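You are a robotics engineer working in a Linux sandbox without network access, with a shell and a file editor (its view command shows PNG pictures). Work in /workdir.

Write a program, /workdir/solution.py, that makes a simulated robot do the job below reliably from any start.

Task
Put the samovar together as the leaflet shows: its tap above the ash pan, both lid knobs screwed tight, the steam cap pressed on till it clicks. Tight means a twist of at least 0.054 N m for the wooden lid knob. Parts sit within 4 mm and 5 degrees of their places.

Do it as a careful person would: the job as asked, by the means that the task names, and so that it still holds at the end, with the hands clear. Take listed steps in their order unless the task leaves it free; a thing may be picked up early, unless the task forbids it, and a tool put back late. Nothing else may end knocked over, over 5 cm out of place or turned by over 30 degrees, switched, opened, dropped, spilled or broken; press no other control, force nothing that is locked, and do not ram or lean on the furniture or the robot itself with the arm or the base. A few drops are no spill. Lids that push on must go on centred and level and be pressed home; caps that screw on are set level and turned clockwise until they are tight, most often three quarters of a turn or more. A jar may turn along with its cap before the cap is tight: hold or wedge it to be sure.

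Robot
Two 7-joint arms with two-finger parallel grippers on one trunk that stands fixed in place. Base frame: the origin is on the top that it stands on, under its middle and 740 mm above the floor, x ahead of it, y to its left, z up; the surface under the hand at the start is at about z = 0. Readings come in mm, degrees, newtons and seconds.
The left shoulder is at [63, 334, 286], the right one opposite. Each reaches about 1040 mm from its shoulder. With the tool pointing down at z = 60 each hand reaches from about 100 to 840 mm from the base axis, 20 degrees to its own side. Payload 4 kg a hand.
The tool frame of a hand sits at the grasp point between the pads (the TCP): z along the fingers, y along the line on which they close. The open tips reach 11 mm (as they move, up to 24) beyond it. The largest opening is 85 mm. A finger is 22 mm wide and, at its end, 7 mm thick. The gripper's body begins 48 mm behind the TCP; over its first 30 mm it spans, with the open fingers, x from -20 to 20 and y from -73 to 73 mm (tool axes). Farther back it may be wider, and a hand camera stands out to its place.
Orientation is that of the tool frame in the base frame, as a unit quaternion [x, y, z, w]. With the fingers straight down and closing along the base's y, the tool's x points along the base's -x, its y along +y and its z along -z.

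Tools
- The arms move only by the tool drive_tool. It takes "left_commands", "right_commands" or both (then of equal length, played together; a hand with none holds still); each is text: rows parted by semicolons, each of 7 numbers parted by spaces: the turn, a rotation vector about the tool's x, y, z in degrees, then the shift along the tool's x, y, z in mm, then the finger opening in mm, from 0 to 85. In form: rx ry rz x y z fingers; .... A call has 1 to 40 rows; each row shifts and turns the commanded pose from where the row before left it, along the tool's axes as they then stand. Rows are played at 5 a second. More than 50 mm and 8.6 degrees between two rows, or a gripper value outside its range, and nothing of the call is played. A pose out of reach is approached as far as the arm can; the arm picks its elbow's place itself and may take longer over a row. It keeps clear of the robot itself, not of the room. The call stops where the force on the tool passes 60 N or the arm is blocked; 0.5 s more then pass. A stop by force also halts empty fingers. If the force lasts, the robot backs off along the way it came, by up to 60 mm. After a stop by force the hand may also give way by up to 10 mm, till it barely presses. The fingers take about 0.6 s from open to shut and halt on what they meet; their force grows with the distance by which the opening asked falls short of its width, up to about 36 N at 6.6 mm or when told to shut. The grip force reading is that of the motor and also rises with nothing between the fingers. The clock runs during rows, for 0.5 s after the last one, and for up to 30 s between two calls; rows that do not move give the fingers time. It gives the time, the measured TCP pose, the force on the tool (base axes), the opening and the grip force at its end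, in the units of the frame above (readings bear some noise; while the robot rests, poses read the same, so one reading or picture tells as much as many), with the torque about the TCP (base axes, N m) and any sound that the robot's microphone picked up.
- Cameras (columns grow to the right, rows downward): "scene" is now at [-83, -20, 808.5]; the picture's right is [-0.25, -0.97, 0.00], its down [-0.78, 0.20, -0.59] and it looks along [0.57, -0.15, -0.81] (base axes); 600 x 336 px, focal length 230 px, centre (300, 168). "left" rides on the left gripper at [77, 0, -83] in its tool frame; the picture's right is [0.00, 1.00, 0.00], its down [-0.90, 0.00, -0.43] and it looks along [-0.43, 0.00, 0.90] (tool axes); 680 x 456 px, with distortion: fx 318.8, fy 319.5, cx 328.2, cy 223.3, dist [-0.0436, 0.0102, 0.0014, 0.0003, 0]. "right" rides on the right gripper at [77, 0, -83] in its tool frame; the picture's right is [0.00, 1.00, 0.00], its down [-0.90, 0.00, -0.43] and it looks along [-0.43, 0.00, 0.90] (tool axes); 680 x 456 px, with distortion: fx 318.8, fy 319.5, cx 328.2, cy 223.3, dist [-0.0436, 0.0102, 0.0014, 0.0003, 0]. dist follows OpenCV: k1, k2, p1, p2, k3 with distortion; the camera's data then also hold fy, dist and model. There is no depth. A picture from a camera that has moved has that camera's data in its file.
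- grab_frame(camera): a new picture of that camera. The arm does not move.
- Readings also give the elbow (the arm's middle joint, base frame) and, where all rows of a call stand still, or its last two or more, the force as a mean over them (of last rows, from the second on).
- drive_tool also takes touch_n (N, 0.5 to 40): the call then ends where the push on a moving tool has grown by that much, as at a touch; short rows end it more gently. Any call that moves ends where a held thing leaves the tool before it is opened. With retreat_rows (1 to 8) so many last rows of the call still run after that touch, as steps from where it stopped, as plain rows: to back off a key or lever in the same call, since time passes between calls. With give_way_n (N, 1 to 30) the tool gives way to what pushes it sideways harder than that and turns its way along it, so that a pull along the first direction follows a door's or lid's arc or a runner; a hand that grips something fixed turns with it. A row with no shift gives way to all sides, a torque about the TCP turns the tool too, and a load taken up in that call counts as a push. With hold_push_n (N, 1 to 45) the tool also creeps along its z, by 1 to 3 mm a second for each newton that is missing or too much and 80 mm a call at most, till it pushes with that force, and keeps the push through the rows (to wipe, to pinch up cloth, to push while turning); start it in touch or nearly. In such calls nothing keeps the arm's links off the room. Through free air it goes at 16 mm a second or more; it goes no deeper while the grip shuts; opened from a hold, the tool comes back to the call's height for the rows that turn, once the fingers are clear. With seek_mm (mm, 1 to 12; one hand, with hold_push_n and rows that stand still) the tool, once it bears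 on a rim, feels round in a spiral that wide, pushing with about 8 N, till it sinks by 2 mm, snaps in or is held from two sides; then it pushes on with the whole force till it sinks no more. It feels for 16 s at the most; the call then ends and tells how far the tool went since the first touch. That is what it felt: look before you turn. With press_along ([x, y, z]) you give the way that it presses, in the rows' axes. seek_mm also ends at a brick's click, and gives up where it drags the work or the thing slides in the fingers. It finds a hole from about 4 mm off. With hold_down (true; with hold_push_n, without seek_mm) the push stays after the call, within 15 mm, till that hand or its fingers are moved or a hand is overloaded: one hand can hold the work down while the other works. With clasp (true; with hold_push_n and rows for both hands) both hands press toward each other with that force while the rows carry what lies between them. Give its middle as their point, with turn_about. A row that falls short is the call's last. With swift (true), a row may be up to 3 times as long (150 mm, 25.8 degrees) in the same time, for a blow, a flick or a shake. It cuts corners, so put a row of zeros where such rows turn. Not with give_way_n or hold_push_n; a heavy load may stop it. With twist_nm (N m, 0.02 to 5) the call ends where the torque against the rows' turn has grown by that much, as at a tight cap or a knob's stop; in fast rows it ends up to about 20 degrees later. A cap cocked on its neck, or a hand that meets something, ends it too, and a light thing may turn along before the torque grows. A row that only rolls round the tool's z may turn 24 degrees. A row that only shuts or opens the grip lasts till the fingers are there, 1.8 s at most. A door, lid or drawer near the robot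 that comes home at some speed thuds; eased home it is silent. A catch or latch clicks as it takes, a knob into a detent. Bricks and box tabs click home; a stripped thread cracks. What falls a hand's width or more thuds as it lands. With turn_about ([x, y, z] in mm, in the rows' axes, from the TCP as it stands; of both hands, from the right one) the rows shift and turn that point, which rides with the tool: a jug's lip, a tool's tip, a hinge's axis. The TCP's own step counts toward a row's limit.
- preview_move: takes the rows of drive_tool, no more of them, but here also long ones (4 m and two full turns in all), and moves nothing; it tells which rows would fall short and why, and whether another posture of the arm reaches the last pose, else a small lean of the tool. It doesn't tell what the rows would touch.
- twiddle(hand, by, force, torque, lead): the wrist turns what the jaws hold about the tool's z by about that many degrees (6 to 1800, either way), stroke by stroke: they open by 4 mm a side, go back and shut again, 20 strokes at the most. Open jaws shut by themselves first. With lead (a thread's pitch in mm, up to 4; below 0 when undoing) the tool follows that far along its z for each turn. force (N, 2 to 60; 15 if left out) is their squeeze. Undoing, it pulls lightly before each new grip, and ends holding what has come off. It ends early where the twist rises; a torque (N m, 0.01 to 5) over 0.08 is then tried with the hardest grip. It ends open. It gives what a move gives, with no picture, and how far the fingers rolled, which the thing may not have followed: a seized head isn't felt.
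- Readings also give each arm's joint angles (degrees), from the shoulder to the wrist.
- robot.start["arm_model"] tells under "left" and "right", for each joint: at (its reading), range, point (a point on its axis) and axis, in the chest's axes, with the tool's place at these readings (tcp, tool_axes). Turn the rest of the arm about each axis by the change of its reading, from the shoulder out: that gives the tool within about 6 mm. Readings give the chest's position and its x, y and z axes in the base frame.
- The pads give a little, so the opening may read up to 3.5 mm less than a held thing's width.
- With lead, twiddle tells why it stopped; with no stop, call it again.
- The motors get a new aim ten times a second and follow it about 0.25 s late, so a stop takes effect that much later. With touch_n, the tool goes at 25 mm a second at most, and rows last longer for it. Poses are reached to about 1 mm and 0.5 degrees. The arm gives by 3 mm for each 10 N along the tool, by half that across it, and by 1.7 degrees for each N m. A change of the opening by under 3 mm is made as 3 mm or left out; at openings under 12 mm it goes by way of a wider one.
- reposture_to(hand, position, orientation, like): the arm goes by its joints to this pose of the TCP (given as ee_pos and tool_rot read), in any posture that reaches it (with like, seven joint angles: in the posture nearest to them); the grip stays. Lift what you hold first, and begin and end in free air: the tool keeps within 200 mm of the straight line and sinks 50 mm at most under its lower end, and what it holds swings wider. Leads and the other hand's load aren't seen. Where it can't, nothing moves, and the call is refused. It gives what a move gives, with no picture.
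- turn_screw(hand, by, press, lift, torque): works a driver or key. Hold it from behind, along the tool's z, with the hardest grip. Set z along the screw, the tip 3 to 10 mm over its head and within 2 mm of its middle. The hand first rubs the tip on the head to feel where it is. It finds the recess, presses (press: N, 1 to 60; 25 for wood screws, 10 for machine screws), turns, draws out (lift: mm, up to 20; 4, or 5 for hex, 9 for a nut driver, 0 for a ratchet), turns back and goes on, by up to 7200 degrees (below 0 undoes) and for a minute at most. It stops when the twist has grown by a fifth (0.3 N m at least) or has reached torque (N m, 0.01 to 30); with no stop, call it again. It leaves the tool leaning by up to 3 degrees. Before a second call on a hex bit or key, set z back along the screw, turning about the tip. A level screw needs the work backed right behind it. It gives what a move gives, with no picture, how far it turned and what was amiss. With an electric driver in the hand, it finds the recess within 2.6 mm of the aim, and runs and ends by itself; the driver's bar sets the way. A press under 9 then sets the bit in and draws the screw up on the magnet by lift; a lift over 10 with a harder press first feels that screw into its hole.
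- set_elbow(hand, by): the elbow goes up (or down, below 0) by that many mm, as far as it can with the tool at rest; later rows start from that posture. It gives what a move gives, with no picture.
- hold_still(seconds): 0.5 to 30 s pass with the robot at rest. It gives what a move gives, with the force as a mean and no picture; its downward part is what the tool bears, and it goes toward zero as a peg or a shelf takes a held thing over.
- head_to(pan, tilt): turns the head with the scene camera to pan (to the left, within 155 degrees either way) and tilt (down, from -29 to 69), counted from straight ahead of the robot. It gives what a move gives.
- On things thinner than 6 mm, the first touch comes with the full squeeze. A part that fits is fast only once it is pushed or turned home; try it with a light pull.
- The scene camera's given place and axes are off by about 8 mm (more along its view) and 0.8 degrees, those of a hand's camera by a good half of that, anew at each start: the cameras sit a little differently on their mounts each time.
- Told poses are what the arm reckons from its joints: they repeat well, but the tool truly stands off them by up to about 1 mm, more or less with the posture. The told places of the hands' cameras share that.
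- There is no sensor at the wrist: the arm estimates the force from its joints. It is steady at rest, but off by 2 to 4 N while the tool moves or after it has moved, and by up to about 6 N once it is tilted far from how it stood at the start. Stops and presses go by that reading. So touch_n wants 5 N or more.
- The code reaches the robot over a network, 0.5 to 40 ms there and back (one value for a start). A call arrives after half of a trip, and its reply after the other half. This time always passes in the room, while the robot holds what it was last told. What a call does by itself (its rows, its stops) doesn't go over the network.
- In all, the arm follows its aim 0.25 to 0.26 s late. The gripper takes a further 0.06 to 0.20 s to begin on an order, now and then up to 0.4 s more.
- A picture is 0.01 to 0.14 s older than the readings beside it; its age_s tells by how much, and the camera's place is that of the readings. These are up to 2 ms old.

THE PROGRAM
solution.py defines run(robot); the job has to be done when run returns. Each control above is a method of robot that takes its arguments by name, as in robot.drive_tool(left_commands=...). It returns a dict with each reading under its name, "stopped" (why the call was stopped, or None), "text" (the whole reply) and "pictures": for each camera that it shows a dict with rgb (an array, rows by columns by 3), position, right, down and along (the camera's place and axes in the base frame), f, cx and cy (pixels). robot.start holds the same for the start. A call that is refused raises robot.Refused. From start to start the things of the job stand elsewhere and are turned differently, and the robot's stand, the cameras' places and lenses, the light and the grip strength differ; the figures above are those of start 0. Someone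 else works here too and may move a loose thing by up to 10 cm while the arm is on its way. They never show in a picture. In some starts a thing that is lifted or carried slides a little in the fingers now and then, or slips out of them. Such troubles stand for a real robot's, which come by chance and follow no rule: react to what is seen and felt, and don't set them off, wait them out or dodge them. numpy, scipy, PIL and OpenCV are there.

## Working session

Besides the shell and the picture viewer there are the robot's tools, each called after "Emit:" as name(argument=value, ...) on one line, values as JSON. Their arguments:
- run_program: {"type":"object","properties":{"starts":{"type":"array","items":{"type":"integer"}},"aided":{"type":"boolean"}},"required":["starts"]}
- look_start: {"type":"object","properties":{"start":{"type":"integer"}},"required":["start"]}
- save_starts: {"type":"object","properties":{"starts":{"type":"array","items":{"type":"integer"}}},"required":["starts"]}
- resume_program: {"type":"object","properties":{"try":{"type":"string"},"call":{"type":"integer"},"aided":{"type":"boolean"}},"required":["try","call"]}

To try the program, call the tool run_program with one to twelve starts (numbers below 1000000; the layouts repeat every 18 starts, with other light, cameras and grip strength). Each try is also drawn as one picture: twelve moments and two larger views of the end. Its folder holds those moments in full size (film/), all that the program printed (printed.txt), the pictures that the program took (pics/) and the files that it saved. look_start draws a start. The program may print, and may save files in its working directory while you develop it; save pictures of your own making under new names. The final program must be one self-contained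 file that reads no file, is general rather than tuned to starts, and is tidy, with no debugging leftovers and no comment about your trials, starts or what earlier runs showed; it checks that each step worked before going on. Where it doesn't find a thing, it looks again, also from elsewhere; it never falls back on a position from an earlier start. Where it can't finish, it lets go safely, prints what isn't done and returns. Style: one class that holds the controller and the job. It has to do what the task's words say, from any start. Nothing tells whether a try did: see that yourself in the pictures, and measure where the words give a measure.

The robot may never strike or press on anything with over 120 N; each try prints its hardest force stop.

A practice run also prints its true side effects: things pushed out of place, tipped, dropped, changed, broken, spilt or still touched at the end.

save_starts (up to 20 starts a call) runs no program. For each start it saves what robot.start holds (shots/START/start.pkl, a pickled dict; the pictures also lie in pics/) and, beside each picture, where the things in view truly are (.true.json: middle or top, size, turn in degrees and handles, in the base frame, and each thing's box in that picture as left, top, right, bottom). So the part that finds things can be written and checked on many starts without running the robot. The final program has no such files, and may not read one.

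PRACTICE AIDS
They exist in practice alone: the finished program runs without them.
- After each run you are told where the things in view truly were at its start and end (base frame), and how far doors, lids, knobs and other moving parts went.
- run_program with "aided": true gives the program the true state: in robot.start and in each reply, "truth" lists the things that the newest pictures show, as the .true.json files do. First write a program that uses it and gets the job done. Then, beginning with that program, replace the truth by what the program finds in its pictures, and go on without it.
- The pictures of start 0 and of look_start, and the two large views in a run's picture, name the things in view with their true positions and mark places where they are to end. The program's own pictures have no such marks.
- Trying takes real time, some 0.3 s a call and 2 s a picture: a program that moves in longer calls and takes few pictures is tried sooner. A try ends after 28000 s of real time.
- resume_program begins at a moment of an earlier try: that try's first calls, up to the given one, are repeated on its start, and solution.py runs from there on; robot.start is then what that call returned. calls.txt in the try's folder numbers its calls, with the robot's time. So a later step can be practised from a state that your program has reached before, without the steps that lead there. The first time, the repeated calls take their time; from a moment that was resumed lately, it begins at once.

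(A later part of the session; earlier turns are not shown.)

```bash
cd /workdir && sed -n 520,850p src/f_job.py
```

```text
        return max(part.level + part.body.rows[:, 2].max() for part in self.parts.values() if part.seated)

    def goal_of(self, step):
        """Where a part belongs: on its base, and halfway true to the foot as far as it has play there."""
        base, foot = self.parts[step.base].pose, self.foot.pose
        spot = carry(upright(base[:3, 3], yaw_of(base)), step.seat)
        spot[:2] += np.clip((foot[:2, 3] - spot[:2]) / 2, -step.play, step.play)
        return upright(spot, yaw_of(foot) + yaw_of(inverse(foot) @ base) / 2 * (step.base == 'boiler'))

    def option(self, hand, pose, opening, obstacles, shifts, floor):
        """How awkward it is to reach the pose by way of these shifts (infinite if it can't be); the wrist's angle."""
        room = room_over(floor, pose, opening)
        for shift in (0, *shifts):
            if room >= 2.5:
                points = carry(moved(pose, shift), hand_body(round(opening)).skin[::3])
                room = min(room, obstacles.query(points, distance_upper_bound=room)[0].min())
        angles, margin = joint_angles(hand, pose) if room >= 2.5 else (None, 0)
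        if margin < 4:
            return np.inf, 0
        higher, higher_margin = joint_angles(hand, moved(pose, shifts[-1]))
        margin, room = min(margin, higher_margin), min(room, obstacles.query(arm_at(hand, angles)[1][4:])[0].min() - 75)
        if margin < 4 or room < 2.5 or np.abs(angles - higher).max() > 60:
            return np.inf, 0
        return 40 / room + 40 / min(margin, 25), angles[6]

    def plan(self, step, start, goal, lead):
        """The hand, the grip and the turns of start and goal with which a part is best moved; None if there is none."""
        part, best = self.parts[step.name], Record(cost=np.inf)
        obstacles, floors = self.obstacles(part), [floor_under(step.kind, pose) for pose in (start, goal)]
        wrist_range = 120 if step.kind == 'knob' and goal[2, 3] > 100 else 180
        for grip, hand in product(sorted(step.grips, key=lambda grip: grip.cost), HANDS):
            basic = grip.cost + 4 * (self.tool(hand)[1, 3] * np.sign(SHOULDER[hand][1]) > 500)
            if basic + 8.5 >= best.cost or not self.mounts[hand].known:
                continue
            spins = [spin for spin in step.spins
                     if room_over(floors[1], turned_by(goal, spin) @ grip.pose, grip.release) >= 2.5]
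            picks = []
            for turn in step.alike if spins else ():
                pose, above = turned_by(start, turn) @ grip.pose, approach(step, grip, turned_by(start, turn))
                cost, wrist = self.option(hand, pose, grip.opening, obstacles, shifts_to(above), floors[0])
                repeats = sum(np.abs((pose - tried) / [0.1, 0.1, 0.1, 8]).max() < 1 for tried in part.tried)
                picks.append((turn, cost + 4 ** repeats - 1, wrist))
            drops = [(spin, *self.option(hand, turned_by(goal, spin) @ grip.pose, grip.release, obstacles,
                                         shifts_to(lead), floors[1]))
                     for spin in spins if min(pick[1] for pick in picks) < np.inf]
            for (turn, taking, first), (spin, placing, second) in product(picks, drops):
                rolling = abs(first - self.state[hand + '_joint angles'][6]) + abs(second - first) + abs(second) / 2
                cost = basic + taking + placing + rolling / 150
                if cost < best.cost and abs(second) < wrist_range:
                    best = Record(cost=cost, step=step, hand=hand, grip=grip, turn=turn, spin=spin)
        return best if best.cost < np.inf else None

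    def way_of(self, step):
        return self.goal_of(step)[:3, :3] @ step.way

    def lead_of(self, step):
        """From a part's seat to where it hovers clear of the samovar."""
        back = self.way_of(step) * (step.depth + 5) * (step.way[2] == 0)
        return UP * (self.stack_top() + 22 - self.parts[step.name].level) - back

    # ------------------------------------------------------------ taking

    def reach_for(self, plan):
        """Go over the part, make sure of its place, and bring the open fingers to either side of it."""
        part, hand, grip = self.parts[plan.step.name], plan.hand, plan.grip
        part.pose = turned_by(part.pose, plan.turn)
        above = approach(plan.step, grip, part.pose)
        self.make_way_for(hand)
        self.opening[hand] = grip.opening
        part.tried.append(part.pose @ grip.pose)
        self.travel(hand, moved(part.pose @ grip.pose, above))
        found = self.measure(part, [self.look(hand)], ON_ITS_LEVEL, 12)
        if not found.sure:
            self.miss(part)
        shift, spin = distance(part.pose, found.pose), yaw_of(inverse(part.pose) @ found.pose)
        least = wrap(spin, 360 / len(plan.step.alike)) if part.marks else spin
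        self.place(part, turned_by(found.pose, least - spin))
        if shift > 6 or abs(least) > 20:
            raise Setback('it stands a little differently than was thought')
        self.glide(hand, moved(part.pose @ grip.pose, above - 15 * unit(above)), 6)
        if self.glide(hand, part.pose @ grip.pose, 5, touch_n=8):
            part.fumbles += 1
            raise Setback('the fingers met something')

    def take(self, plan):
        """Grip the part, and note how it sits in the fingers."""
        part, step, hand, grip = self.parts[plan.step.name], plan.step, plan.hand, plan.grip
        self.reach_for(plan)
        width = self.jaws(hand, 0)
        view, pose = self.look(hand), part.pose
        if part.marks and np.linalg.norm(grip.pose[:2, 3]) < 20:
            pose = likeliest([view], part.marks, pose, dict(yaw=(10, 1)), self.scenery(), pose)
        found = fit([track(part.body, pose, [1, 2, 0.2, 1, 0.3, 3], view.tool)], [view], self.scenery(part), FINE)
        as_wide = max(grip.width - 4.5, grip.width / 2) < width < grip.width + 2.5
        if not as_wide or found.score < 0.2 and found.seen > 10:
            self.jaws(hand, grip.opening)
            part.fumbles += 1
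            if width < grip.width - 6:
                self.miss(part)
            raise Setback('the grip is not as it should be')
        in_hand = inverse(view.tool) @ found.pose
        self.held = Record(part=part, step=step, hand=hand, grip=grip, width=width, seen=True, score=np.inf,
                           pose=grip.bias @ in_hand, shown=in_hand, first=in_hand, origin=None)
        shown = self.follow_load(view, (0, dict(z=(3, 1))))
        self.held.shown = self.held.first = inverse(view.tool) @ shown.pose
        self.held.score = shown.score
        in_holder = part.kind == HOLSTERED and tilt_of(found.pose) < 45
        if carry(found.pose, part.body.rough)[:, 2].min() < BOARD + 6 and not in_holder:
            self.held.origin = found.pose

    def feel_load(self):
        held = self.held
        if held and self.state[held.hand + '_width'] < min(held.width - 2, held.width / 2):
            self.let_go()
            self.lose(held.part, 'it slipped out of the fingers')

    def follow_load(self, view, *searches):
        """Fit the load to a view where it was, and where it may have slid or swung to if it no longer fits there."""
        held, others = self.held, self.scenery()
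        body, before, pinch = held.part.body, view.tool @ held.shown, view.tool @ held.grip.pinch
        stayed = fit([track(body, before, SLIDING, pinch)], [view], others, FINE)
        if stayed.score > 0.9 * held.score:
            return stayed
        starts = [likeliest([view], body, moved(before, pinch[:3, 2] * out), spans, others, pinch)
                  for out, spans in searches]
        slid = max((fit([track(body, start, SLIDING, pinch)], [view], others, FINE)
                    for start in (*starts, view.tool @ held.first)), key=lambda found: found.score)
        return slid if (slid.score - stayed.score - 0.04) * min(slid.seen, stayed.seen) > 2 else stayed

    def see_load(self, view):
        """Keep up with a part that has slid or swung in the fingers."""
        self.feel_load()
        held = self.held
        along = held.step.slack / 2 - 4, dict(z=(held.step.slack / 2 + 4, 1), pitch=(27, 1.5))
        found = self.follow_load(view, along, (0, dict(x=(6, 1), pitch=(3, 1.5))))
        shown = inverse(view.tool) @ found.pose
        change = shown @ inverse(held.shown)
        at_pinch = inverse(held.grip.pinch) @ change @ held.grip.pinch
        credible = found.score > (0.72 if found.seen > 100 else 0.85) * held.score
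        if credible and (np.linalg.norm(at_pinch[:3, 3]) > 1.5 or tilt_of(at_pinch) > 2.2):
            held.pose, held.shown = change @ held.pose, shown
        held.part.pose, held.seen = view.tool @ held.pose, found.score > 0.5 * held.score
        return found

    def lift(self):
        """Raise the load clear, drawing it out of its recess first if it is in one."""
        hand, step = self.held.hand, self.held.step
        pose, way = self.tool(hand) @ self.held.pose, self.way_of(step)
        left, bottom = distance(pose, self.goal_of(step)), carry(pose, self.held.part.body.rough)[:, 2].min()
        if way[2] == 0 and left < step.depth:
            self.glide(hand, moved(self.aim[hand], -way * (step.depth + 5 - left)), 4)
        height = BOARD + CARRY_HEIGHT - bottom if bottom < BOARD + 6 else max(35, 12 - step.depth * way[2])
        self.glide(hand, raised(self.aim[hand], height), 8)
        self.feel_load()

    # ------------------------------------------------------------ placing

    def seat_of(self, step, spin):
        """The part's pose when it has been set on its base."""
        return raised(turned_by(self.goal_of(step), spin), step.proud)

    def bring(self, step, spin):
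        """Carry the load to just before its seat, making sure of its base from two sides on the way."""
        held, hand, base = self.held, self.held.hand, self.parts[step.base]
        over_seat = moved(turned_by(self.goal_of(step), spin), self.lead_of(step))
        hover = over_seat @ inverse(held.pose)
        across = unit(hover[:3, 1] * [1, 1, 0])
        off_centre = held.pose[1, 3] if abs(held.pose[1, 3]) > 30 else (self.tool(hand) - hover)[:3, 3] @ across
        across *= np.copysign(55 + 0.55 * np.ptp(held.part.body.rough[:, 0]), off_centre)
        aside = self.first_free(hand, (moved(hover, across * share + UP * more)
                                       for share in (1, 0.7, -1, -0.7) for more in (0, 40, 80)), 15)
        self.carry_low(hand, hover if aside is None else aside)
        self.travel(hand, hover if aside is None else aside)
        views, seen = [self.look(hand)], held.seen
        if self.glide(hand, over_seat @ inverse(held.pose), 20):
            raise Setback('the load met something')
        views.append(self.look(hand))
        found = self.measure(base, views, ON_ITS_LEVEL, 6)
        if not found.sure:
            self.lose(base, 'the samovar has been moved')
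        self.note_seated(base, found.pose)
        if tilt_of(held.part.pose) > 15 or not (seen or held.seen):
            raise Setback('it has turned in the fingers')
        back = UP * (step.way[2] == 0) - self.way_of(step) * (step.depth + 5 - step.proud)
        front = moved(self.seat_of(step, spin), back) @ inverse(held.pose)
        if self.aim[hand][2, 3] > front[2, 3] + 30:
            self.glide(hand, raised(front, 20), 10)
        if self.glide(hand, front, 5, touch_n=8):
            raise Setback('the load met something')

    def insert(self, step, spin):
        """Feel the load into its place and tell how much way is left; on a rim, try again where the rim pushed it."""
        held, hand, level = self.held, self.held.hand, step.way[2] == 0
        seat, way, depth = self.seat_of(step, spin), self.way_of(step), step.depth - step.proud
        sides = np.array([np.cross(way, UP), UP / 2] if level else np.eye(3)[:2])
        lag = ((self.aim[hand] - self.tool(hand)) @ held.pose)[:3, 3]
        lag -= way * (lag @ way)
        pecks, pushed = list(PECKS), np.zeros(2)
        while pecks:
            self.look(hand)
            end = moved(seat, pecks.pop(0) @ sides + lag + 0.9 * UP * level) @ inverse(held.pose)
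            self.glide(hand, moved(end, -way * (depth + 2.5)), 4)
            self.glide(hand, moved(end, way * step.beyond), 2 if level else 1.5, touch_n=step.push)
            pushed += sides @ (((self.tool(hand) - self.aim[hand]) @ held.pose)[:3, 3] + lag)
            self.look(hand)
            short = (seat - held.part.pose)[:3, 3] @ way
            if short < -3.5:
                raise Setback('nothing bears it')
            if short < step.short and tilt_of(inverse(seat) @ held.part.pose) < 6:
                return short
            self.glide(hand, moved(self.aim[hand], -way * (depth + 5 - short)), 4)
            pecks.sort(key=lambda offset: round(np.linalg.norm(offset - 1.5 * pushed), 1))
        raise Setback('it does not go in')

    def let_go(self):
        held, self.held = self.held, None
        self.place(held.part, self.tool(held.hand) @ held.pose)
        self.jaws(held.hand, held.grip.release)

    def withdraw(self, hand):
        """Draw the open fingers off along their length, then rise clear of the things around."""
        self.glide(hand, self.aim[hand] @ frame(-30 * UP), 8)
        aside = self.sidestep(hand, self.aim[hand], 2.5)
        if aside is not self.aim[hand]:
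            self.glide(hand, aside, 6, touch_n=8)
        near = [carry(part.pose, part.body.rough)[:, 2].max() for part in self.known()
                if np.linalg.norm((part.pose - self.aim[hand])[:2, 3]) < 110]
        self.glide(hand, raised(self.aim[hand], max(max(near, default=0) + 55 - self.aim[hand][2, 3], 15)), 15)

    def set_down(self, spot):
        """Put the load on a free spot; just so, unless it has swung too far in the fingers for that."""
        held, hand, pose = self.held, self.held.hand, spot
        if self.first_free(hand, [raised(pose, CARRY_HEIGHT) @ inverse(held.pose)], 5) is None:
            pose = spot @ held.grip.pose @ held.pose
            pose = raised(pose, floor_under(held.part.kind, spot) - carry(pose, held.part.body.rough)[:, 2].min())
        self.travel(hand, raised(pose, CARRY_HEIGHT) @ inverse(held.pose))
        self.look(hand)
        if not self.glide(hand, raised(pose, 9) @ inverse(held.pose), 4, touch_n=8):
            self.glide(hand, raised(pose, -5) @ inverse(held.pose), 1.5, touch_n=5)
        self.feel_load()
        self.let_go()
        held.part.pose = spot
        self.withdraw(hand)

    # ------------------------------------------------------------ fastening

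    def slide_home(self, hand, point):
        """Push the ash pan the rest of its way by a point of it: lying loose, it cannot wedge."""
        way, front = self.way_of(PAN), carry(self.goal_of(PAN), point)
        left = ((front - carry(self.tool(hand), finger_tips(self.opening[hand]))) @ way).min()
        self.glide(hand, moved(self.aim[hand], way * (left + 2)), 2, touch_n=10)
        self.glide(hand, moved(self.aim[hand], way * -3))

    def screw_tight(self, hand):
        """Turn the knob between the fingers clockwise, a stroke at a time, until it resists twice running.

        A light squeeze drags the lid round least; a firmer one is used if the knob should long have been tight.
        """
        middle, stops = self.aim[hand], 0
        for count in range(48):
            if self.glide(hand, turned_by(raised(middle, -min(0.135 * count, 3.2)), -STROKE / 2)):
                raise Setback('the fingers met something')
            self.state = self.robot.twiddle(hand=hand, by=STROKE, force=6 if count < 28 else 15, torque=KNOB_TORQUE,
                                            lead=1.0)
            self.aim[hand] = self.tool(hand)
            stops = stops + 1 if self.state['stopped'] else 0
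            if stops == 2:
                self.glide(hand, raised(middle, -3))
                return
        raise Setback('it does not get tight')

    def press_home(self, hand, part):
        """Press the cap with the shut finger tips, ever harder, until it snaps on."""
        tips = part.pose[:3, 3] + UP * (np.ptp(part.body.rows[:, 2]) + finger_reach(0))
        pose = pointing_down(tips, heading_of(self.aim[hand]))
        self.glide(hand, self.aim[hand] @ frame(-25 * UP), 8)
        self.jaws(hand, 0)
        self.glide(hand, raised(pose, 9), 4)
        for force in (16, 28, 40, 40):
            self.glide(hand, raised(pose, 2), 4)
            self.glide(hand, raised(pose, -19), 1, touch_n=force)
            if self.snapped:
                return
        raise Setback('it does not click')

    # ------------------------------------------------------------ the job

    def twist(self, step, pose):
        """How far a part is turned on its seat, as far as it can be turned and that shows."""
        if step.alike is ALL_ROUND or step.way[2] == 0:
            return 0
        return wrap(yaw_of(pose) - yaw_of(self.goal_of(step)), 360 / len(step.alike))

    def misfit(self, step, pose):
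        """How far a part stands off its seat, as a share of what is allowed; a twist is mended on the spot."""
        off = inverse(self.goal_of(step)) @ pose
        return max(np.linalg.norm(off[:3, 3] / ((7, 7, 2.5) if step.proud else 4)), tilt_of(off) / 5)

    def inspect(self, step, views):
        """Find a part on or about its seat, level or askew, from two more sides."""
        part, fits = self.parts[step.name], []
        hand = self.nearest_hand(part.pose[:2, 3])
        side = yaw_of(self.foot.pose) - 90
        self.make_way_for(hand)
        self.note_seated(part, part.pose)
        views, level = views + self.look_from(hand, part, (side - 70, side + 70), -15), part.pose
        for slant in SLANTS:
            pace, rise = 2.5 if fits else 1.5, np.linalg.norm(slant) / 3
            spans = dict(x=(12.5 + rise / 2, pace), y=(12.5 + rise / 2, pace), z=(10 + rise / 2, pace))
            part.pose = likeliest(views, part.body, moved(level, (2 + rise) * UP, slant), spans, self.scenery(part))
            fits.append(self.measure(part, views, LOOSELY_SEATED, 1.5))
            if fits[0].sure and self.misfit(step, fits[0].pose) < 0.6:
                break
        return max(fits, key=lambda found: found.score * (1.08 if found is fits[0] else 1 - tilt_of(found.pose) / 300))

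    def confirm(self, step, views):
        """Check that the part sits as it should; where that is in doubt, look at the whole samovar and then at it."""
        part = self.parts[step.name]
        part.pose = upright(self.goal_of(step)[:3, 3], yaw_of(part.pose))
        found = self.measure(part, views, SEATED, 1.5 + step.proud)
        if not found.sure or self.misfit(step, found.pose) > 0.6 or abs(self.twist(step, found.pose)) > 5:
            self.review()
            found = self.inspect(step, views)
        part.pose, part.seated = found.pose, found.sure and self.misfit(step, found.pose) < ALLOWED
        if not found.sure:
            self.lose(part, 'it is not on its seat')
        if not part.seated:
            raise Setback('it does not sit right')
        self.note_seated(part, found.pose)

    def join(self, step):
```

```bash
cd /workdir && sed -n 850,1141p src/f_job.py; echo ------; cat xc.py; echo -----; cat e4.py
```

```text
    def join(self, step):
        """Count what is fastened to a part as pieces of it from now on."""
        base, self.parts[step.name].joined = self.parts[step.base], True
        shapes = SHAPES[base.kind]() + [placed(shape.rows, shape.inside, frame(other.seat)) for other in STEPS
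                                        if self.parts[other.name].joined for shape in SHAPES[other.kind]()]
        base.body, base.marks = solid(shapes), solid(shapes[1:])

    def free_spots(self, part):
        """The places on the boards that the part itself and the larger ones have left, the nearest first."""
        spots = [upright(other.home[:3, 3], yaw_of(part.pose if tilt_of(part.pose) < 45 else other.home))
                 for other in (*self.stack(), part)
                 if other.home is not None and (other is part or np.ptp(other.body.rough[:, 0]) > 60)]
        return sorted(spots, key=partial(distance, part.pose))

    def spot_for_load(self):
        """The nearest free spot on which the hand can stand its load."""
        held = self.held
        spots = [turned_by(spot, spin) for spot in self.free_spots(held.part) for spin in (0, 90, -90, 180)]
        return next((spot for spot in spots if self.first_free(
            held.hand, [raised(spot, CARRY_HEIGHT) @ inverse(held.pose)], 15) is not None), spots[0])

    def plan_move(self, step, start, spot, above=0):
        """A plan for setting a part down at a spot, spun so that it has room there; None if there is none."""
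        part = self.parts[step.name]
        obstacles = self.obstacles(part)
        spins = [spin for spin in step.spins
                 if obstacles.query(carry(turned_by(spot, spin), part.body.rough))[0].min() > 12]
        return self.plan(varied(step, spins=spins), start, raised(spot, above), SET_DOWN) if spins else None

    def move_to(self, spot, plan):
        self.take(plan)
        self.lift()
        self.set_down(turned_by(spot, plan.spin))

    def pass_on(self, step):
        """Move a part to a free spot from which one hand can bring it to its seat."""
        part, goal = self.parts[step.name], self.goal_of(step)
        for spot in self.free_spots(part):
            plan = self.plan(step, spot, goal, self.lead_of(step)) and self.plan_move(step, part.pose, spot)
            if plan:
                self.move_to(spot, plan)
                return self.plan(step, part.pose, goal, self.lead_of(step))
        return None

    def lay_down(self, step, spots):
        """Lay a fallen part on one of the spots so that it can be stood up from there; tells whether that could be."""
        part = self.parts[step.name]
        rest, tipping = rest_at(part.kind, part.pose), [Rest(0, tilt) for tilt in TIPPING.get(part.kind, ())]
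        lower = [then for then in rests_of(part.kind)[1:2] + tipping if then.tilt < rest.tilt + 5 and then != rest]
        astray = all(np.linalg.norm(middle_of(part) - spot[:2, 3]) > 15 for spot in spots)
        for then, spot, turn in product([*lower, rest], spots, (0, 60, -60, 120, -120, 180)):
            inward = bearing(spot[:2, 3], SHOULDER[self.nearest_hand(spot[:2, 3])])
            lying = upright(spot[:3, 3], inward + turn) @ resting(part.kind, then)
            plan = self.plan_move(salvage(step, part.pose, lying), part.pose, lying, 2)
            if plan and (then in tipping or astray and then.tilt > 105 or self.plan_standing(step, lying, spot)):
                self.move_to(lying, plan)
                return True
        return False

    def plan_standing(self, step, pose, spot):
        return self.plan_move(salvage(step, pose, spot), pose, spot, 4)

    def make_room(self, part):
        """Move the nearest loose neighbour of a hemmed-in part to a free spot; tells whether one could be moved."""
        around, loose = cKDTree(carry(part.pose, part.body.skin)), self.known(part, *self.stack())
        gaps = {other.name: around.query(carry(other.pose, other.body.rough))[0].min() for other in loose}
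        for step in sorted((step for step in STEPS if gaps.get(step.name, np.inf) < 50), key=lambda s: gaps[s.name]):
            other = self.parts[step.name]
            for spot in self.free_spots(other):
                plan = distance(spot, part.pose) > 150 and self.plan_move(step, other.pose, spot)
                if plan:
                    self.move_to(spot, plan)
                    return True
        return False

    def return_foot(self):
        """Stand the foot back where it was at first, if it has been moved and is empty; tells whether that was so."""
        spot = upright(self.site[:3, 3], yaw_of(self.foot.pose))
        astray = len(self.stack()) == 1 and distance(spot, self.foot.pose) > 20
        plan = astray and self.plan_move(FOOT, self.foot.pose, spot)
        if plan:
            self.move_to(spot, plan)
        return bool(plan)

    def stand_up(self, step):
        """Stand a fallen or hemmed-in part on a free spot; if no grip allows that, get it a step nearer to that."""
        part = self.parts[step.name]
        spots = self.free_spots(part)
        for spot in spots:
            plan = self.plan_standing(step, part.pose, spot)
            if plan:
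                return self.move_to(spot, plan)
        if not self.lay_down(step, spots) and not self.make_room(part):
            raise DeadEnd('the %s is where no hand can take it' % step.name)
        self.examine(part)
        self.locate(step)

    def assemble(self, step):
        """Bring a part to its seat, or go on from there if it is on it already, and fasten it.

        Gives a view of it afterwards, unless it had to drop the last of its way.
        """
        part, goal = self.parts[step.name], self.goal_of(step)
        plan = self.plan(step, part.pose, goal, self.lead_of(step)) or self.pass_on(step)
        if plan is None:
            if not self.return_foot():
                self.stand_up(step)
            raise Setback('room had to be made first')
        hand, dropped = plan.hand, False
        if step.proud and np.linalg.norm((part.pose - goal)[:3, 3] / (11, 11, step.proud + 2.5)) < 1:
            grip = turned_by(upright(part.pose[:3, 3], yaw_of(goal)), plan.spin) @ plan.grip.pose
            self.make_way_for(hand)
            self.opening[hand] = plan.grip.release
            self.travel(hand, raised(grip, 60))
            self.glide(hand, grip, 5, touch_n=8)
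        else:
            self.take(plan)
            self.lift()
            self.bring(step, plan.spin)
            self.snapped = False
            dropped = self.insert(step, plan.spin) * -step.way[2] > 3.3
            self.let_go()
        if step.kind == 'knob':
            self.screw_tight(hand)
        elif step.kind == 'steam cap':
            self.press_home(hand, part)
        elif step.kind == 'ash pan':
            self.slide_home(hand, PAN_FRONT)
        self.withdraw(hand)
        return [] if dropped else [self.look(hand)]

    def put_on(self, step):
        """Do a step of the leaflet, from wherever its part is, and check it; one that fell into place is only felt."""
        part, views = self.parts[step.name], []
        if not part.seated:
            self.locate(step)
            for _ in range(4):
                if rest_at(part.kind, part.pose) != STANDS:
                    self.stand_up(step)
            if step.proud or self.misfit(step, part.pose) > ALLOWED:
                views = self.assemble(step)
            else:
                self.turn_back(step)
            part.seated = True
        self.confirm(step, views)
        if step.proud:
            self.join(step)

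    def is_crooked(self, step):
        """Whether a seated part is turned so far, against its base or the foot, that it has to be turned back."""
        part = self.parts[step.name]
        twist = abs(self.twist(step, part.pose)) if part.seated else 0
        skew = abs(yaw_of(inverse(self.foot.pose) @ self.goal_of(step)))
        return twist > max((2.8 if step.kind == 'tap plug' else 3.4) - skew, 1.5)

    def turn_about(self, hand, axis, angle):
        count, axis = int(np.clip(abs(angle), 2, 39)), inverse(self.aim[hand]) @ axis
        self.drive(hand, [turned_by(axis, angle / count) @ inverse(axis)] * count + [np.eye(4)])

    def turn_back(self, step):
        """Turn a seated part on the spot until it faces as it should; tells whether a hand could get at it."""
        part = self.parts[step.name]
        goal = turned_by(part.pose, -self.twist(step, part.pose))
        as_it_is = varied(step, grips=step.nudges or step.grips, alike=(0,), spins=(0,))
        plan = self.plan(as_it_is, part.pose, goal, 40 * UP)
        if plan is None:
            return False
        if step.nudges:
            self.reach_for(plan)
            twist, gap = self.twist(step, part.pose), (self.state[plan.hand + '_width'] - plan.grip.width) / 2
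            play = np.copysign(np.degrees(gap / np.linalg.norm(plan.grip.pose[:2, 3])), twist)
            self.turn_about(plan.hand, part.pose, -twist - play)
            self.place(part, turned_by(part.pose, -twist))
            self.turn_about(plan.hand, part.pose, play)
        else:
            self.take(plan)
            try:
                self.turn_about(plan.hand, part.pose, -self.twist(step, part.pose))
            finally:
                self.let_go()
        self.withdraw(plan.hand)
        return True

    def pan_gap(self):
        """How far the ash pan has slid out since it was put in."""
        pan = self.parts[PAN.name]
        return (self.goal_of(PAN) - pan.pose)[:3, 3] @ self.way_of(PAN) if pan.seated else 0

    def push_pan_back(self):
        """Push the ash pan home again with the shut fingers; tells whether a hand could get at it."""
        obstacles, back, choices = self.obstacles(self.parts[PAN.name]), -self.way_of(PAN) * (self.pan_gap() + 8), []
        for hand, poke in product(HANDS, POKES):
            pose = self.goal_of(PAN) @ poke
            shifts = [back / 2, *[back - far * pose[:3, 2] for far in (0, 20, 40, 60)]]
            choices.append((self.option(hand, pose, 0, obstacles, shifts, BOARD)[0], hand, moved(pose, back)))
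        cost, hand, pose = min(choices, key=lambda choice: choice[0])
        if cost == np.inf:
            return False
        self.make_way_for(hand)
        self.jaws(hand, 0)
        self.travel(hand, pose @ frame(-60 * UP))
        if self.glide(hand, pose, 5, touch_n=8):
            raise Setback('the fingers met something')
        self.slide_home(hand, PAN_KNOB)
        self.glide(hand, pose, 5)
        self.glide(hand, pose @ frame(-30 * UP), 8)
        self.withdraw(hand)
        return True

    def square_up(self):
        """Put right whatever has slid out or been dragged round, from the bottom up, until a new look finds no more."""
        for _ in range(6):
            self.review()
            pushed = self.pan_gap() > PAN_PLAY and self.push_pan_back()
            if not pushed and not sum(self.turn_back(step) for step in STEPS if self.is_crooked(step)):
                return

    def recover(self):
        """After a setback: put a load back and get clear."""
        self.feel_load()
        if self.held:
            self.lift()
            self.set_down(self.spot_for_load() if self.held.origin is None else self.held.origin)
        for hand in HANDS:
            if self.room_at(hand, self.state[hand + '_joint angles'], self.obstacles()) < 35:
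                self.withdraw(hand)

    def locate(self, step):
        """Find the step's part if it is lost or eludes the fingers: on its seat if it was near that, else anywhere."""
        part, goal = self.parts[step.name], self.goal_of(step)
        near = part.pose is not None and np.linalg.norm((part.pose - goal)[:2, 3]) < 30 + step.depth
        if part.fumbles > 1 and not near and not part.lost:
            part.fumbles = 0
            self.examine(part)
        if part.lost and near and not misses_at(part, goal):
            part.pose = upright(goal[:3, 3], yaw_of(part.pose))
            found = self.inspect(step, [])
            part.pose, part.lost = found.pose, not found.sure
        if part.lost:
            self.find_again(part)

    def persist(self, name, action):
        """Try an action until it is done, each time knowing where the samovar stands."""
        for attempt in range(ATTEMPTS):
            try:
                if attempt:
                    self.recover()
                if self.foot.lost:
                    self.find_samovar_again()
                if not self.front_known:
                    self.find_front()
                return action()
            except (Setback, self.robot.Refused) as setback:
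                print('Setback with the %s: %s.' % (name, setback))
        self.recover()
        raise DeadEnd('too many setbacks with the %s' % name)

    def build(self):
        self.survey()
        for step in STEPS:
            self.persist(step.name, partial(self.put_on, step))
            self.undone.remove(step.name)
            if (step.name in ('right knob', STEPS[-1].name) or self.pan_gap() > PAN_PLAY
                    or step.name == 'grate' and self.is_crooked(step)):
                with suppress(DeadEnd):
                    self.persist('alignment', self.square_up)

    def finish(self):
        """Leave nothing in the hands and take them out of the way."""
        if self.held:
            hand = self.held.hand
            self.glide(hand, raised(self.aim[hand], -(self.tool(hand) @ self.held.pose)[2, 3] - 5), 5, touch_n=6)
            self.let_go()
            self.withdraw(hand)
        for hand in HANDS:
            self.park(hand)

    def run(self):
        for stage in (self.build, self.finish):
            try:
                stage()
            except (DeadEnd, Setback, self.robot.Refused) as reason:
                print('Stopped: %s.' % reason)
        faults = ['the %s is not on' % name for name in self.undone]
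        faults += ['the %s is turned' % step.name for step in STEPS
                   if step.name not in self.undone and abs(self.twist(step, self.parts[step.name].pose)) > 5]
        faults += ['the ash pan stands out'] * int(self.pan_gap() > 4)
        print('Not done: %s.' % ', '.join(faults) if faults else 'The samovar is assembled.')


def run(robot):
    SamovarAssembler(robot).run()
------
def experiment(d):
    d.survey(); gap = [4, 7, 10, 14, 18, 22, 27, 0][int(abs(d.foot.pose[0, 3] * 1000)) % 8]; d.say('GAP', gap)
    def slide(hand, point): SamovarAssembler.slide_home(d, hand, np.add(point, (0, -gap - 2 * bool(gap), 0)))
    def confirm(step, views): d.parts[step.name].seated = True; d.note_seated(d.parts[step.name], d.goal_of(step))
    d.slide_home, d.confirm = slide, confirm
    d.persist('ash pan', partial(d.put_on, STEPS[0])); del d.slide_home, d.confirm
    for st in STEPS[1:3]: d.persist(st.name, partial(d.put_on, st))
    d.persist('alignment', d.square_up); d.finish()
    print('\n'.join(l for l in d.lines if re.search('GAP|GAUGE|ush|SETB', l)))
-----
from ed import *
sub('S', "PAN, PAN_FRONT, PAN_KNOB = STEPS[0], (0, -25.4, 13), (0, -46.8, 14)", "PAN, GRATE, BOILER = STEPS[:3]\nPAN_FRONT, PAN_KNOB = (0, -25.4, 13), (0, -46.8, 14)")
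sub('S', """POKES = [pointing_down(PAN_KNOB, 180 + 90 * side, side * lean, roll)
         @ frame((-11 * side, 0, 4 - lean / 20 - finger_reach(0)))
         for side in (-1, 1) for lean, roll in [*product((5, 15, 25), (-58, -54, 54, 58)), *product((62, 66), (-15, 0, 15))]]
""", """POKES = [pointing_down(PAN_KNOB, 180 + 90 * side, side * lean, roll)
         @ frame((-11 * side, 0, 4 - lean / 20 - finger_reach(0))) for side in (-1, 1)
         for lean, roll in [*product((5, 15), (-58, -54, 0, 54, 58)), *product((62, 66), (-15, 0, 15))]]
""")
sub('S', "at which the shut fingers touch its knob from under the tap and the boiler.", "at which the shut fingers touch its knob, most of them from under the boiler.")
method('find_samovar_again', '''
    def find_samovar_again(self):
        """Find the samovar by the topmost of its larger parts; if that has come off, by the next one below."""
        stack = [part for part in self.parts.values() if part.seated]
        anchor = [part for part in stack if part.kind in LANDMARKS][-1]
        before = anchor.pose
        self.rise_to(self.stack_top() + 65)
        for part in stack:
            part.lost = True
        try:
            self.find_again(anchor)
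        except DeadEnd:
            if anchor is self.foot:
                raise
            for part in stack[[other.name for other in stack].index(anchor.name):]:
                part.seated, part.done = part.joined, part.joined
            return self.find_samovar_again()
        for part in stack:
            part.lost = False
        self.front_known = len(stack) > 1
        if self.front_known:
            shift, anchor.pose = (anchor.pose - before)[:3, 3], before
            self.place(self.foot, moved(self.foot.pose, shift))
            self.review()
''')
```

```bash
cd /workdir && cat dev.py && cat x6.py && cat fin.py && cat lint.py | head -40
```

```text
# ================================================================ practice only
import pickle, base64, time
np.set_printoptions(precision=1, suppress=True, linewidth=200)
TRUE = {'samovar foot': 'foot', 'fire grate': 'grate', 'samovar boiler': 'boiler', 'flue pipe': 'flue pipe', 'boiler lid': 'lid',
        'teapot crown': 'crown', 'porcelain teapot': 'teapot', 'tea strainer': 'strainer', 'teapot lid': 'teapot lid', 'ash pan': 'ash pan',
        'tap plug': 'tap plug', 'wooden lid knob': 'knob', 'steam cap': 'steam cap', 'samovar leaflet': 'leaflet'}
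OFFSET = {'boiler': (0, -27.7), 'teapot': (-0.3, 0)}
def true_pose(t):
    kind = TRUE[t['name']]
    return upright([*t['centre'][:2], t['foot_top_z'][0]], t['yaw']) @ frame([*-np.array(OFFSET.get(kind, (0, 0))), 0])
class Spy:
    def __init__(s, robot, n=0): s.r, s.n, s.start, s.Refused, s.truth, s.log = robot, n, robot.start, robot.Refused, [], []; s.wall = {}; s.was = {}; s.cpu = []; s.c0 = time.process_time(); s.owner = None
    def __getattr__(s, k):
        def call(**kw):
            s.n += 1; t0 = time.time(); s.cpu.append(time.process_time() - s.c0)
            try: r = getattr(s.r, k)(**kw)
            except s.Refused as e:
                s.n -= 1; s.owner.say('REFUSED', k, str(e)[:150]); raise
            s.wall[k] = s.wall.get(k, 0) + time.time() - t0; s.c0 = time.process_time()
            for t in r.get('truth') or []:
                if t['name'] in ('samovar foot', 'samovar boiler', 'boiler lid'):
                    now = np.array([*t['centre'], t['yaw'], t['tilt']]); was = s.was.get(t['name'], now); s.was[t['name']] = now
                    if np.abs(wrap(now - was)).max() > 2.5 and s.owner.parts[TRUE[t['name']]].seated: s.owner.say('MOVED', k, t['name'], wrap(now - was))
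            if r.get('truth'): s.truth = r['truth']
            s.log.append('%d %s %s -> %s' % (s.n, k, str(kw)[:260], r['text'][:1600] if k != 'grab_frame' else ''))
            heard = re.findall(r'heard:.*', r['text'])
            if heard or k == 'twiddle' and r['stopped'] or k == 'reposture_to' and r['stopped']: s.owner.say('EVENT', k, heard, str(r['stopped'])[:70], re.findall(r'rolled: \S+', r['text']))
            return r
        return call
class Dev(SamovarAssembler):
    loud = False
    def __init__(s, robot):
        super().__init__(Spy(robot)); s.robot.owner = s; s.shots = []; s.lines = []; s.ctx = ''
    def say(s, *a):
        line = ' '.join(str(x) for x in (s.robot.n, *a)); s.lines.append(line)
        if s.loud: print(line)
    def err(s, part, pose):
        ts = [t for t in s.robot.truth if TRUE.get(t['name']) == part.kind]
        if not ts: return ''
        t = min(ts, key=lambda t: np.linalg.norm(true_pose(t)[:3, 3] - pose[:3, 3]))
        if t['tilt'] > 6 or tilt_of(pose) > 6: return 'cerr %s t%d/%.0f' % (carry(pose, (part.body.rows[:, :3].min(0) + part.body.rows[:, :3].max(0)) / 2) - t['centre'], t['tilt'], tilt_of(pose))
        return 'err %s %s t%d' % ((pose - true_pose(t))[:3, 3], '' if part.kind not in ('foot', 'ash pan', 'boiler', 'lid', 'tap plug', 'teapot') else '%.1f' % wrap(yaw_of(pose) - t['yaw']), t['tilt'])
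    def measure(s, part, views, leeway, reach):
        import sys
        found = super().measure(part, views, leeway, reach)
        if not found.sure and found.seen and s.robot.truth:
            ts = [true_pose(t) for t in s.robot.truth if TRUE.get(t['name']) == part.kind and t['tilt'] < 4]
            if any(distance(t, found.pose) < 3 for t in ts) and sys._getframe(1).f_code.co_name != 'confirm': s.say('FALSE ALARM')
        s.say(sys._getframe(1).f_code.co_name, part.name, '%.2f/%d' % (found.score, found.seen), (found.pose - part.pose)[:3, 3], 'y%.1f t%.1f' % (wrap(yaw_of(found.pose) - yaw_of(part.pose)), tilt_of(found.pose)), s.err(part, found.pose))
        return found
    def see_load(s, view):
        before = s.held.shown; found = super().see_load(view); h = s.held; c = inverse(view.tool @ h.grip.pinch) @ found.pose @ inverse(before) @ h.grip.pinch
        s.say(' load', h.part.name, '%.2f/%.2f/%d' % (found.score, h.score, found.seen), 'w%.1f' % s.state[h.hand + '_width'], c[:3, 3], turn_of(c), 'ADOPT' * (h.shown is not before), s.err(h.part, h.part.pose), 'stop' * bool(s.state['stopped']), 'lag', ((s.aim[h.hand] - view.tool) @ h.pose)[:3, 3])
        return found
    def examine(s, part):
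        r0 = rest_at(part.kind, part.pose).tilt; best = super().examine(part)
        s.say('examine', part.name, 'was', r0, 'now', rest_at(part.kind, best.pose).tilt, '%.2f/%d' % (best.score, best.seen), 'tilt %.0f' % tilt_of(best.pose), 'floor %.1f' % carry(best.pose, part.body.rows[:, :3])[:, 2].min(), 'lost' * part.lost, s.err(part, best.pose))
        return best
    def set_down(s, spot):
        part = s.held.part; hand = s.held.hand; super().set_down(spot); s.look(hand); s.say(' down', part.name, 'tilt %.0f' % tilt_of(spot), s.err(part, spot))
    def take(s, plan):
        step = plan.step
        s.say('PLAN', step.name, 't%.0f' % s.state['time_s'], plan.hand, 'gc', plan.grip.cost, 'turn', plan.turn, 'spin', plan.spin, 'cost %.1f' % plan.cost)
        super().take(plan); h = s.held
        s.say(' grip', 'w%.1f' % h.width, 'F', s.state[h.hand + '_grip_force'], '%.2f' % h.score, (h.pose - inverse(h.grip.pose))[:3, 3], s.err(h.part, s.tool(h.hand) @ h.pose))
    def insert(s, step, spin):
        n = len(s.shots); h = s.held; seat = s.seat_of(step, spin); s.say(' lag', ((s.aim[h.hand] - s.tool(h.hand)) @ h.pose)[:3, 3]); r = super().insert(step, spin)
        s.say(' in', s.held.part.name, 'pecks', (len(s.shots) - n) // 2, (s.held.part.pose - seat)[:3, 3], 'F', s.state[s.held.hand + '_ft_force']); return r
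    def search(s, parts, views, bar=1.0):
        super().search(parts, views, bar)
        s.say('search', len(views), 't%.0f' % s.state['time_s'], 'missing', [p.name for p in parts if p.lost], [(p.name, p.pose[:3, 3].round().tolist()) for p in parts if not p.lost and len(parts) < 4])
    def survey(s):
        super().survey(); s.say('mounts', {h: m.change.round(1).tolist() for h, m in s.mounts.items()}, 'leaflet', len(s.leaflet))
    def find_front(s):
        super().find_front(); s.say('front', s.foot.pose[:3, 3], '%.1f' % yaw_of(s.foot.pose), s.err(s.foot, s.foot.pose))
    def persist(s, name, action):
        def logged():
            try: action()
            except Setback as e:
                s.say('SETBACK', name, e); raise
            finally: s.dump()
        s.mark(); super().persist(name, logged)
    def twists(s):
        T = {TRUE.get(t['name']): t['yaw'] for t in s.robot.truth}
        return ' '.join('%s %.1f/%s' % (st.name, s.twist(st, s.parts[st.name].pose), '%.0f' % wrap(T[st.kind] - T['foot'], 360 / len(st.alike)) if st.kind in T and 'foot' in T else '?') for st in STEPS if st.kind in ('boiler', 'tap plug', 'lid', 'teapot') and s.parts[st.name].seated)
    def review(s):
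        super().review(); s.say('REVIEW t%.0f' % s.state['time_s'], s.twists())
    def gauge_pan(s, views):
        found = super().gauge_pan(views); T = {TRUE.get(t['name']): t for t in s.robot.truth}
        true = '%.1f' % (inverse(true_pose(T['foot'])) @ [*T['ash pan']['centre'], 1])[1] if 'foot' in T and 'ash pan' in T else '?'
        s.say('GAUGE %.2f/%d' % (found.score, found.seen), 'gap %.1f' % s.pan_gap(), 'true y', true); return found
    def push_pan_back(s):
        s.say('PUSH t%.0f' % s.state['time_s']); r = super().push_pan_back(); s.say(' pushed', r); return r
    def turn_back(s, step):
        s.say('TURN', step.name, '%.1f' % s.twist(step, s.parts[step.name].pose)); r = super().turn_back(step); s.say(' turned', r); return r
    def screw_tight(s, hand):
        n = s.robot.n; super().screw_tight(hand); s.say(' screwed', (s.robot.n - n - 1) // 2, 'strokes')
    def look(s, hand):
        n = s.robot.n + 1
        s.shots.append(dict(n=n, hand=hand, tool=s.tool(hand), w=s.state[hand + '_width'], mount=s.mounts[hand].change.copy(),
                            poses={k: None if p.lost else p.pose for k, p in s.parts.items()}, seated=[k for k, p in s.parts.items() if p.seated], joined=[k for k, p in s.parts.items() if p.joined], held=s.held and s.held.part.name, inhand=s.held and s.held.pose))
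        try: v = super().look(hand)
        finally: s.shots[-1]['truth'] = s.robot.truth
        s.last = v; v.n = n
        return v
    def mark(s):
        pickle.dump(dict(n=s.robot.n, aim=s.aim, opening=s.opening, mounts={h: vars(m) for h, m in s.mounts.items()}, leaflet=s.leaflet.astype(np.float32), front=s.front_known,
                         parts={k: {a: b for a, b in vars(p).items() if a not in ('body', 'marks')} for k, p in s.parts.items()}, undone=s.undone), open('state%03d.pkl' % s.robot.n, 'wb'))
    def restore(s):
        d = pickle.loads(base64.b64decode(STATE)); s.robot.n = d['n']; s.opening = d['opening']; s.leaflet = d['leaflet']; s.front_known = d['front']; s.started = True
        for h, m in d['mounts'].items(): vars(s.mounts[h]).update(m)
        for k, p in d['parts'].items(): vars(s.parts[k]).update(p)
        s.state = s.robot.r.start; s.aim = d['aim']; s.undone = d['undone']
        for st in STEPS:
            if s.parts[st.name].joined: s.join(st)
    def dump(s):
        pickle.dump(s.shots, open('shots.pkl', 'wb')); open('log.txt', 'w').write('\n'.join(s.robot.log)); open('lines.txt', 'w').write('\n'.join(s.lines))
def run(robot):
    d = Dev(robot)
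    try:
        if STATE: d.restore()
        experiment(d)
    except Exception:
        import traceback; print(re.sub(r"\n    .*", "", traceback.format_exc())[-900:])
    finally:
        d.say('end t%.0f' % d.state['time_s'], 'wall', {k: round(v) for k, v in d.robot.wall.items()}, 'cpu', round(sum(d.robot.cpu)), 'MB', __import__('resource').getrusage(0).ru_maxrss // 1024); d.dump()
def experiment(d): d.run()
"""final offsets: python fin.py RUNPREFIX   (each part vs its base / vs the foot; last truth seen)"""
from off import *
import sys
for run in sorted(glob.glob('runs/%s*'%sys.argv[1])):
    try: shots=pickle.load(open(run+'/shots.pkl','rb'))
    except Exception: print(run[5:],'no shots'); continue
    last={}; knobs=[]
    for s in shots:
        for t in s['truth']:
            k=TRUE.get(t['name'])
            if k and k!='knob': last[k]=t
    if 'foot' not in last: continue
    P={k:true_pose(t) for k,t in last.items()}; nominal={'foot':P['foot']}; out=[]
    for st in STEPS:
        nominal[st.name]=nominal[st.base]@frame(st.seat)
        if st.name not in P: continue
        a=inverse(P[st.base]@frame(st.seat))@P[st.name]; b=inverse(nominal[st.name])@P[st.name]
        round_base=st.base in ('flue pipe','crown','strainer')
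        y='' if st.alike is ALL_ROUND or st.name=='grate' else ' y%.0f'%wrap(yaw_of(b),360/len(st.alike))
        out.append('%s %.1f/%.1f%s%s'%(st.name.split()[-1][:4] if st.name!='teapot lid' else 'tlid',np.linalg.norm(a[:3,3]),np.linalg.norm(b[:3,3]),y,' T%d'%last[st.name]['tilt'] if last[st.name]['tilt']>1 else ''))
    print(run[9:],'|'.join(out))
import ast,re,collections
s=open('solution.py').read(); t=ast.parse(s)
for i,l in enumerate(s.splitlines(),1):
    if len(l)>120: print(i,len(l),l.strip()[:130])
names=collections.Counter(re.findall(r'\w+',s))
for n in ast.walk(t):
    if isinstance(n,(ast.FunctionDef,ast.ClassDef)) and names[n.name]<2: print('unused',n.name)
    if isinstance(n,ast.Name) and isinstance(n.ctx,ast.Store) and names[n.id]<2 and n.id!='_': print('unused',n.id)
    if isinstance(n,ast.alias) and names[n.asname or n.name]<2: print('unused',n.name)
    if isinstance(n,ast.keyword) and n.arg and names[n.arg]<2: print('once',n.arg)
print(re.findall(r'open\(|truth|pickle',s))
```

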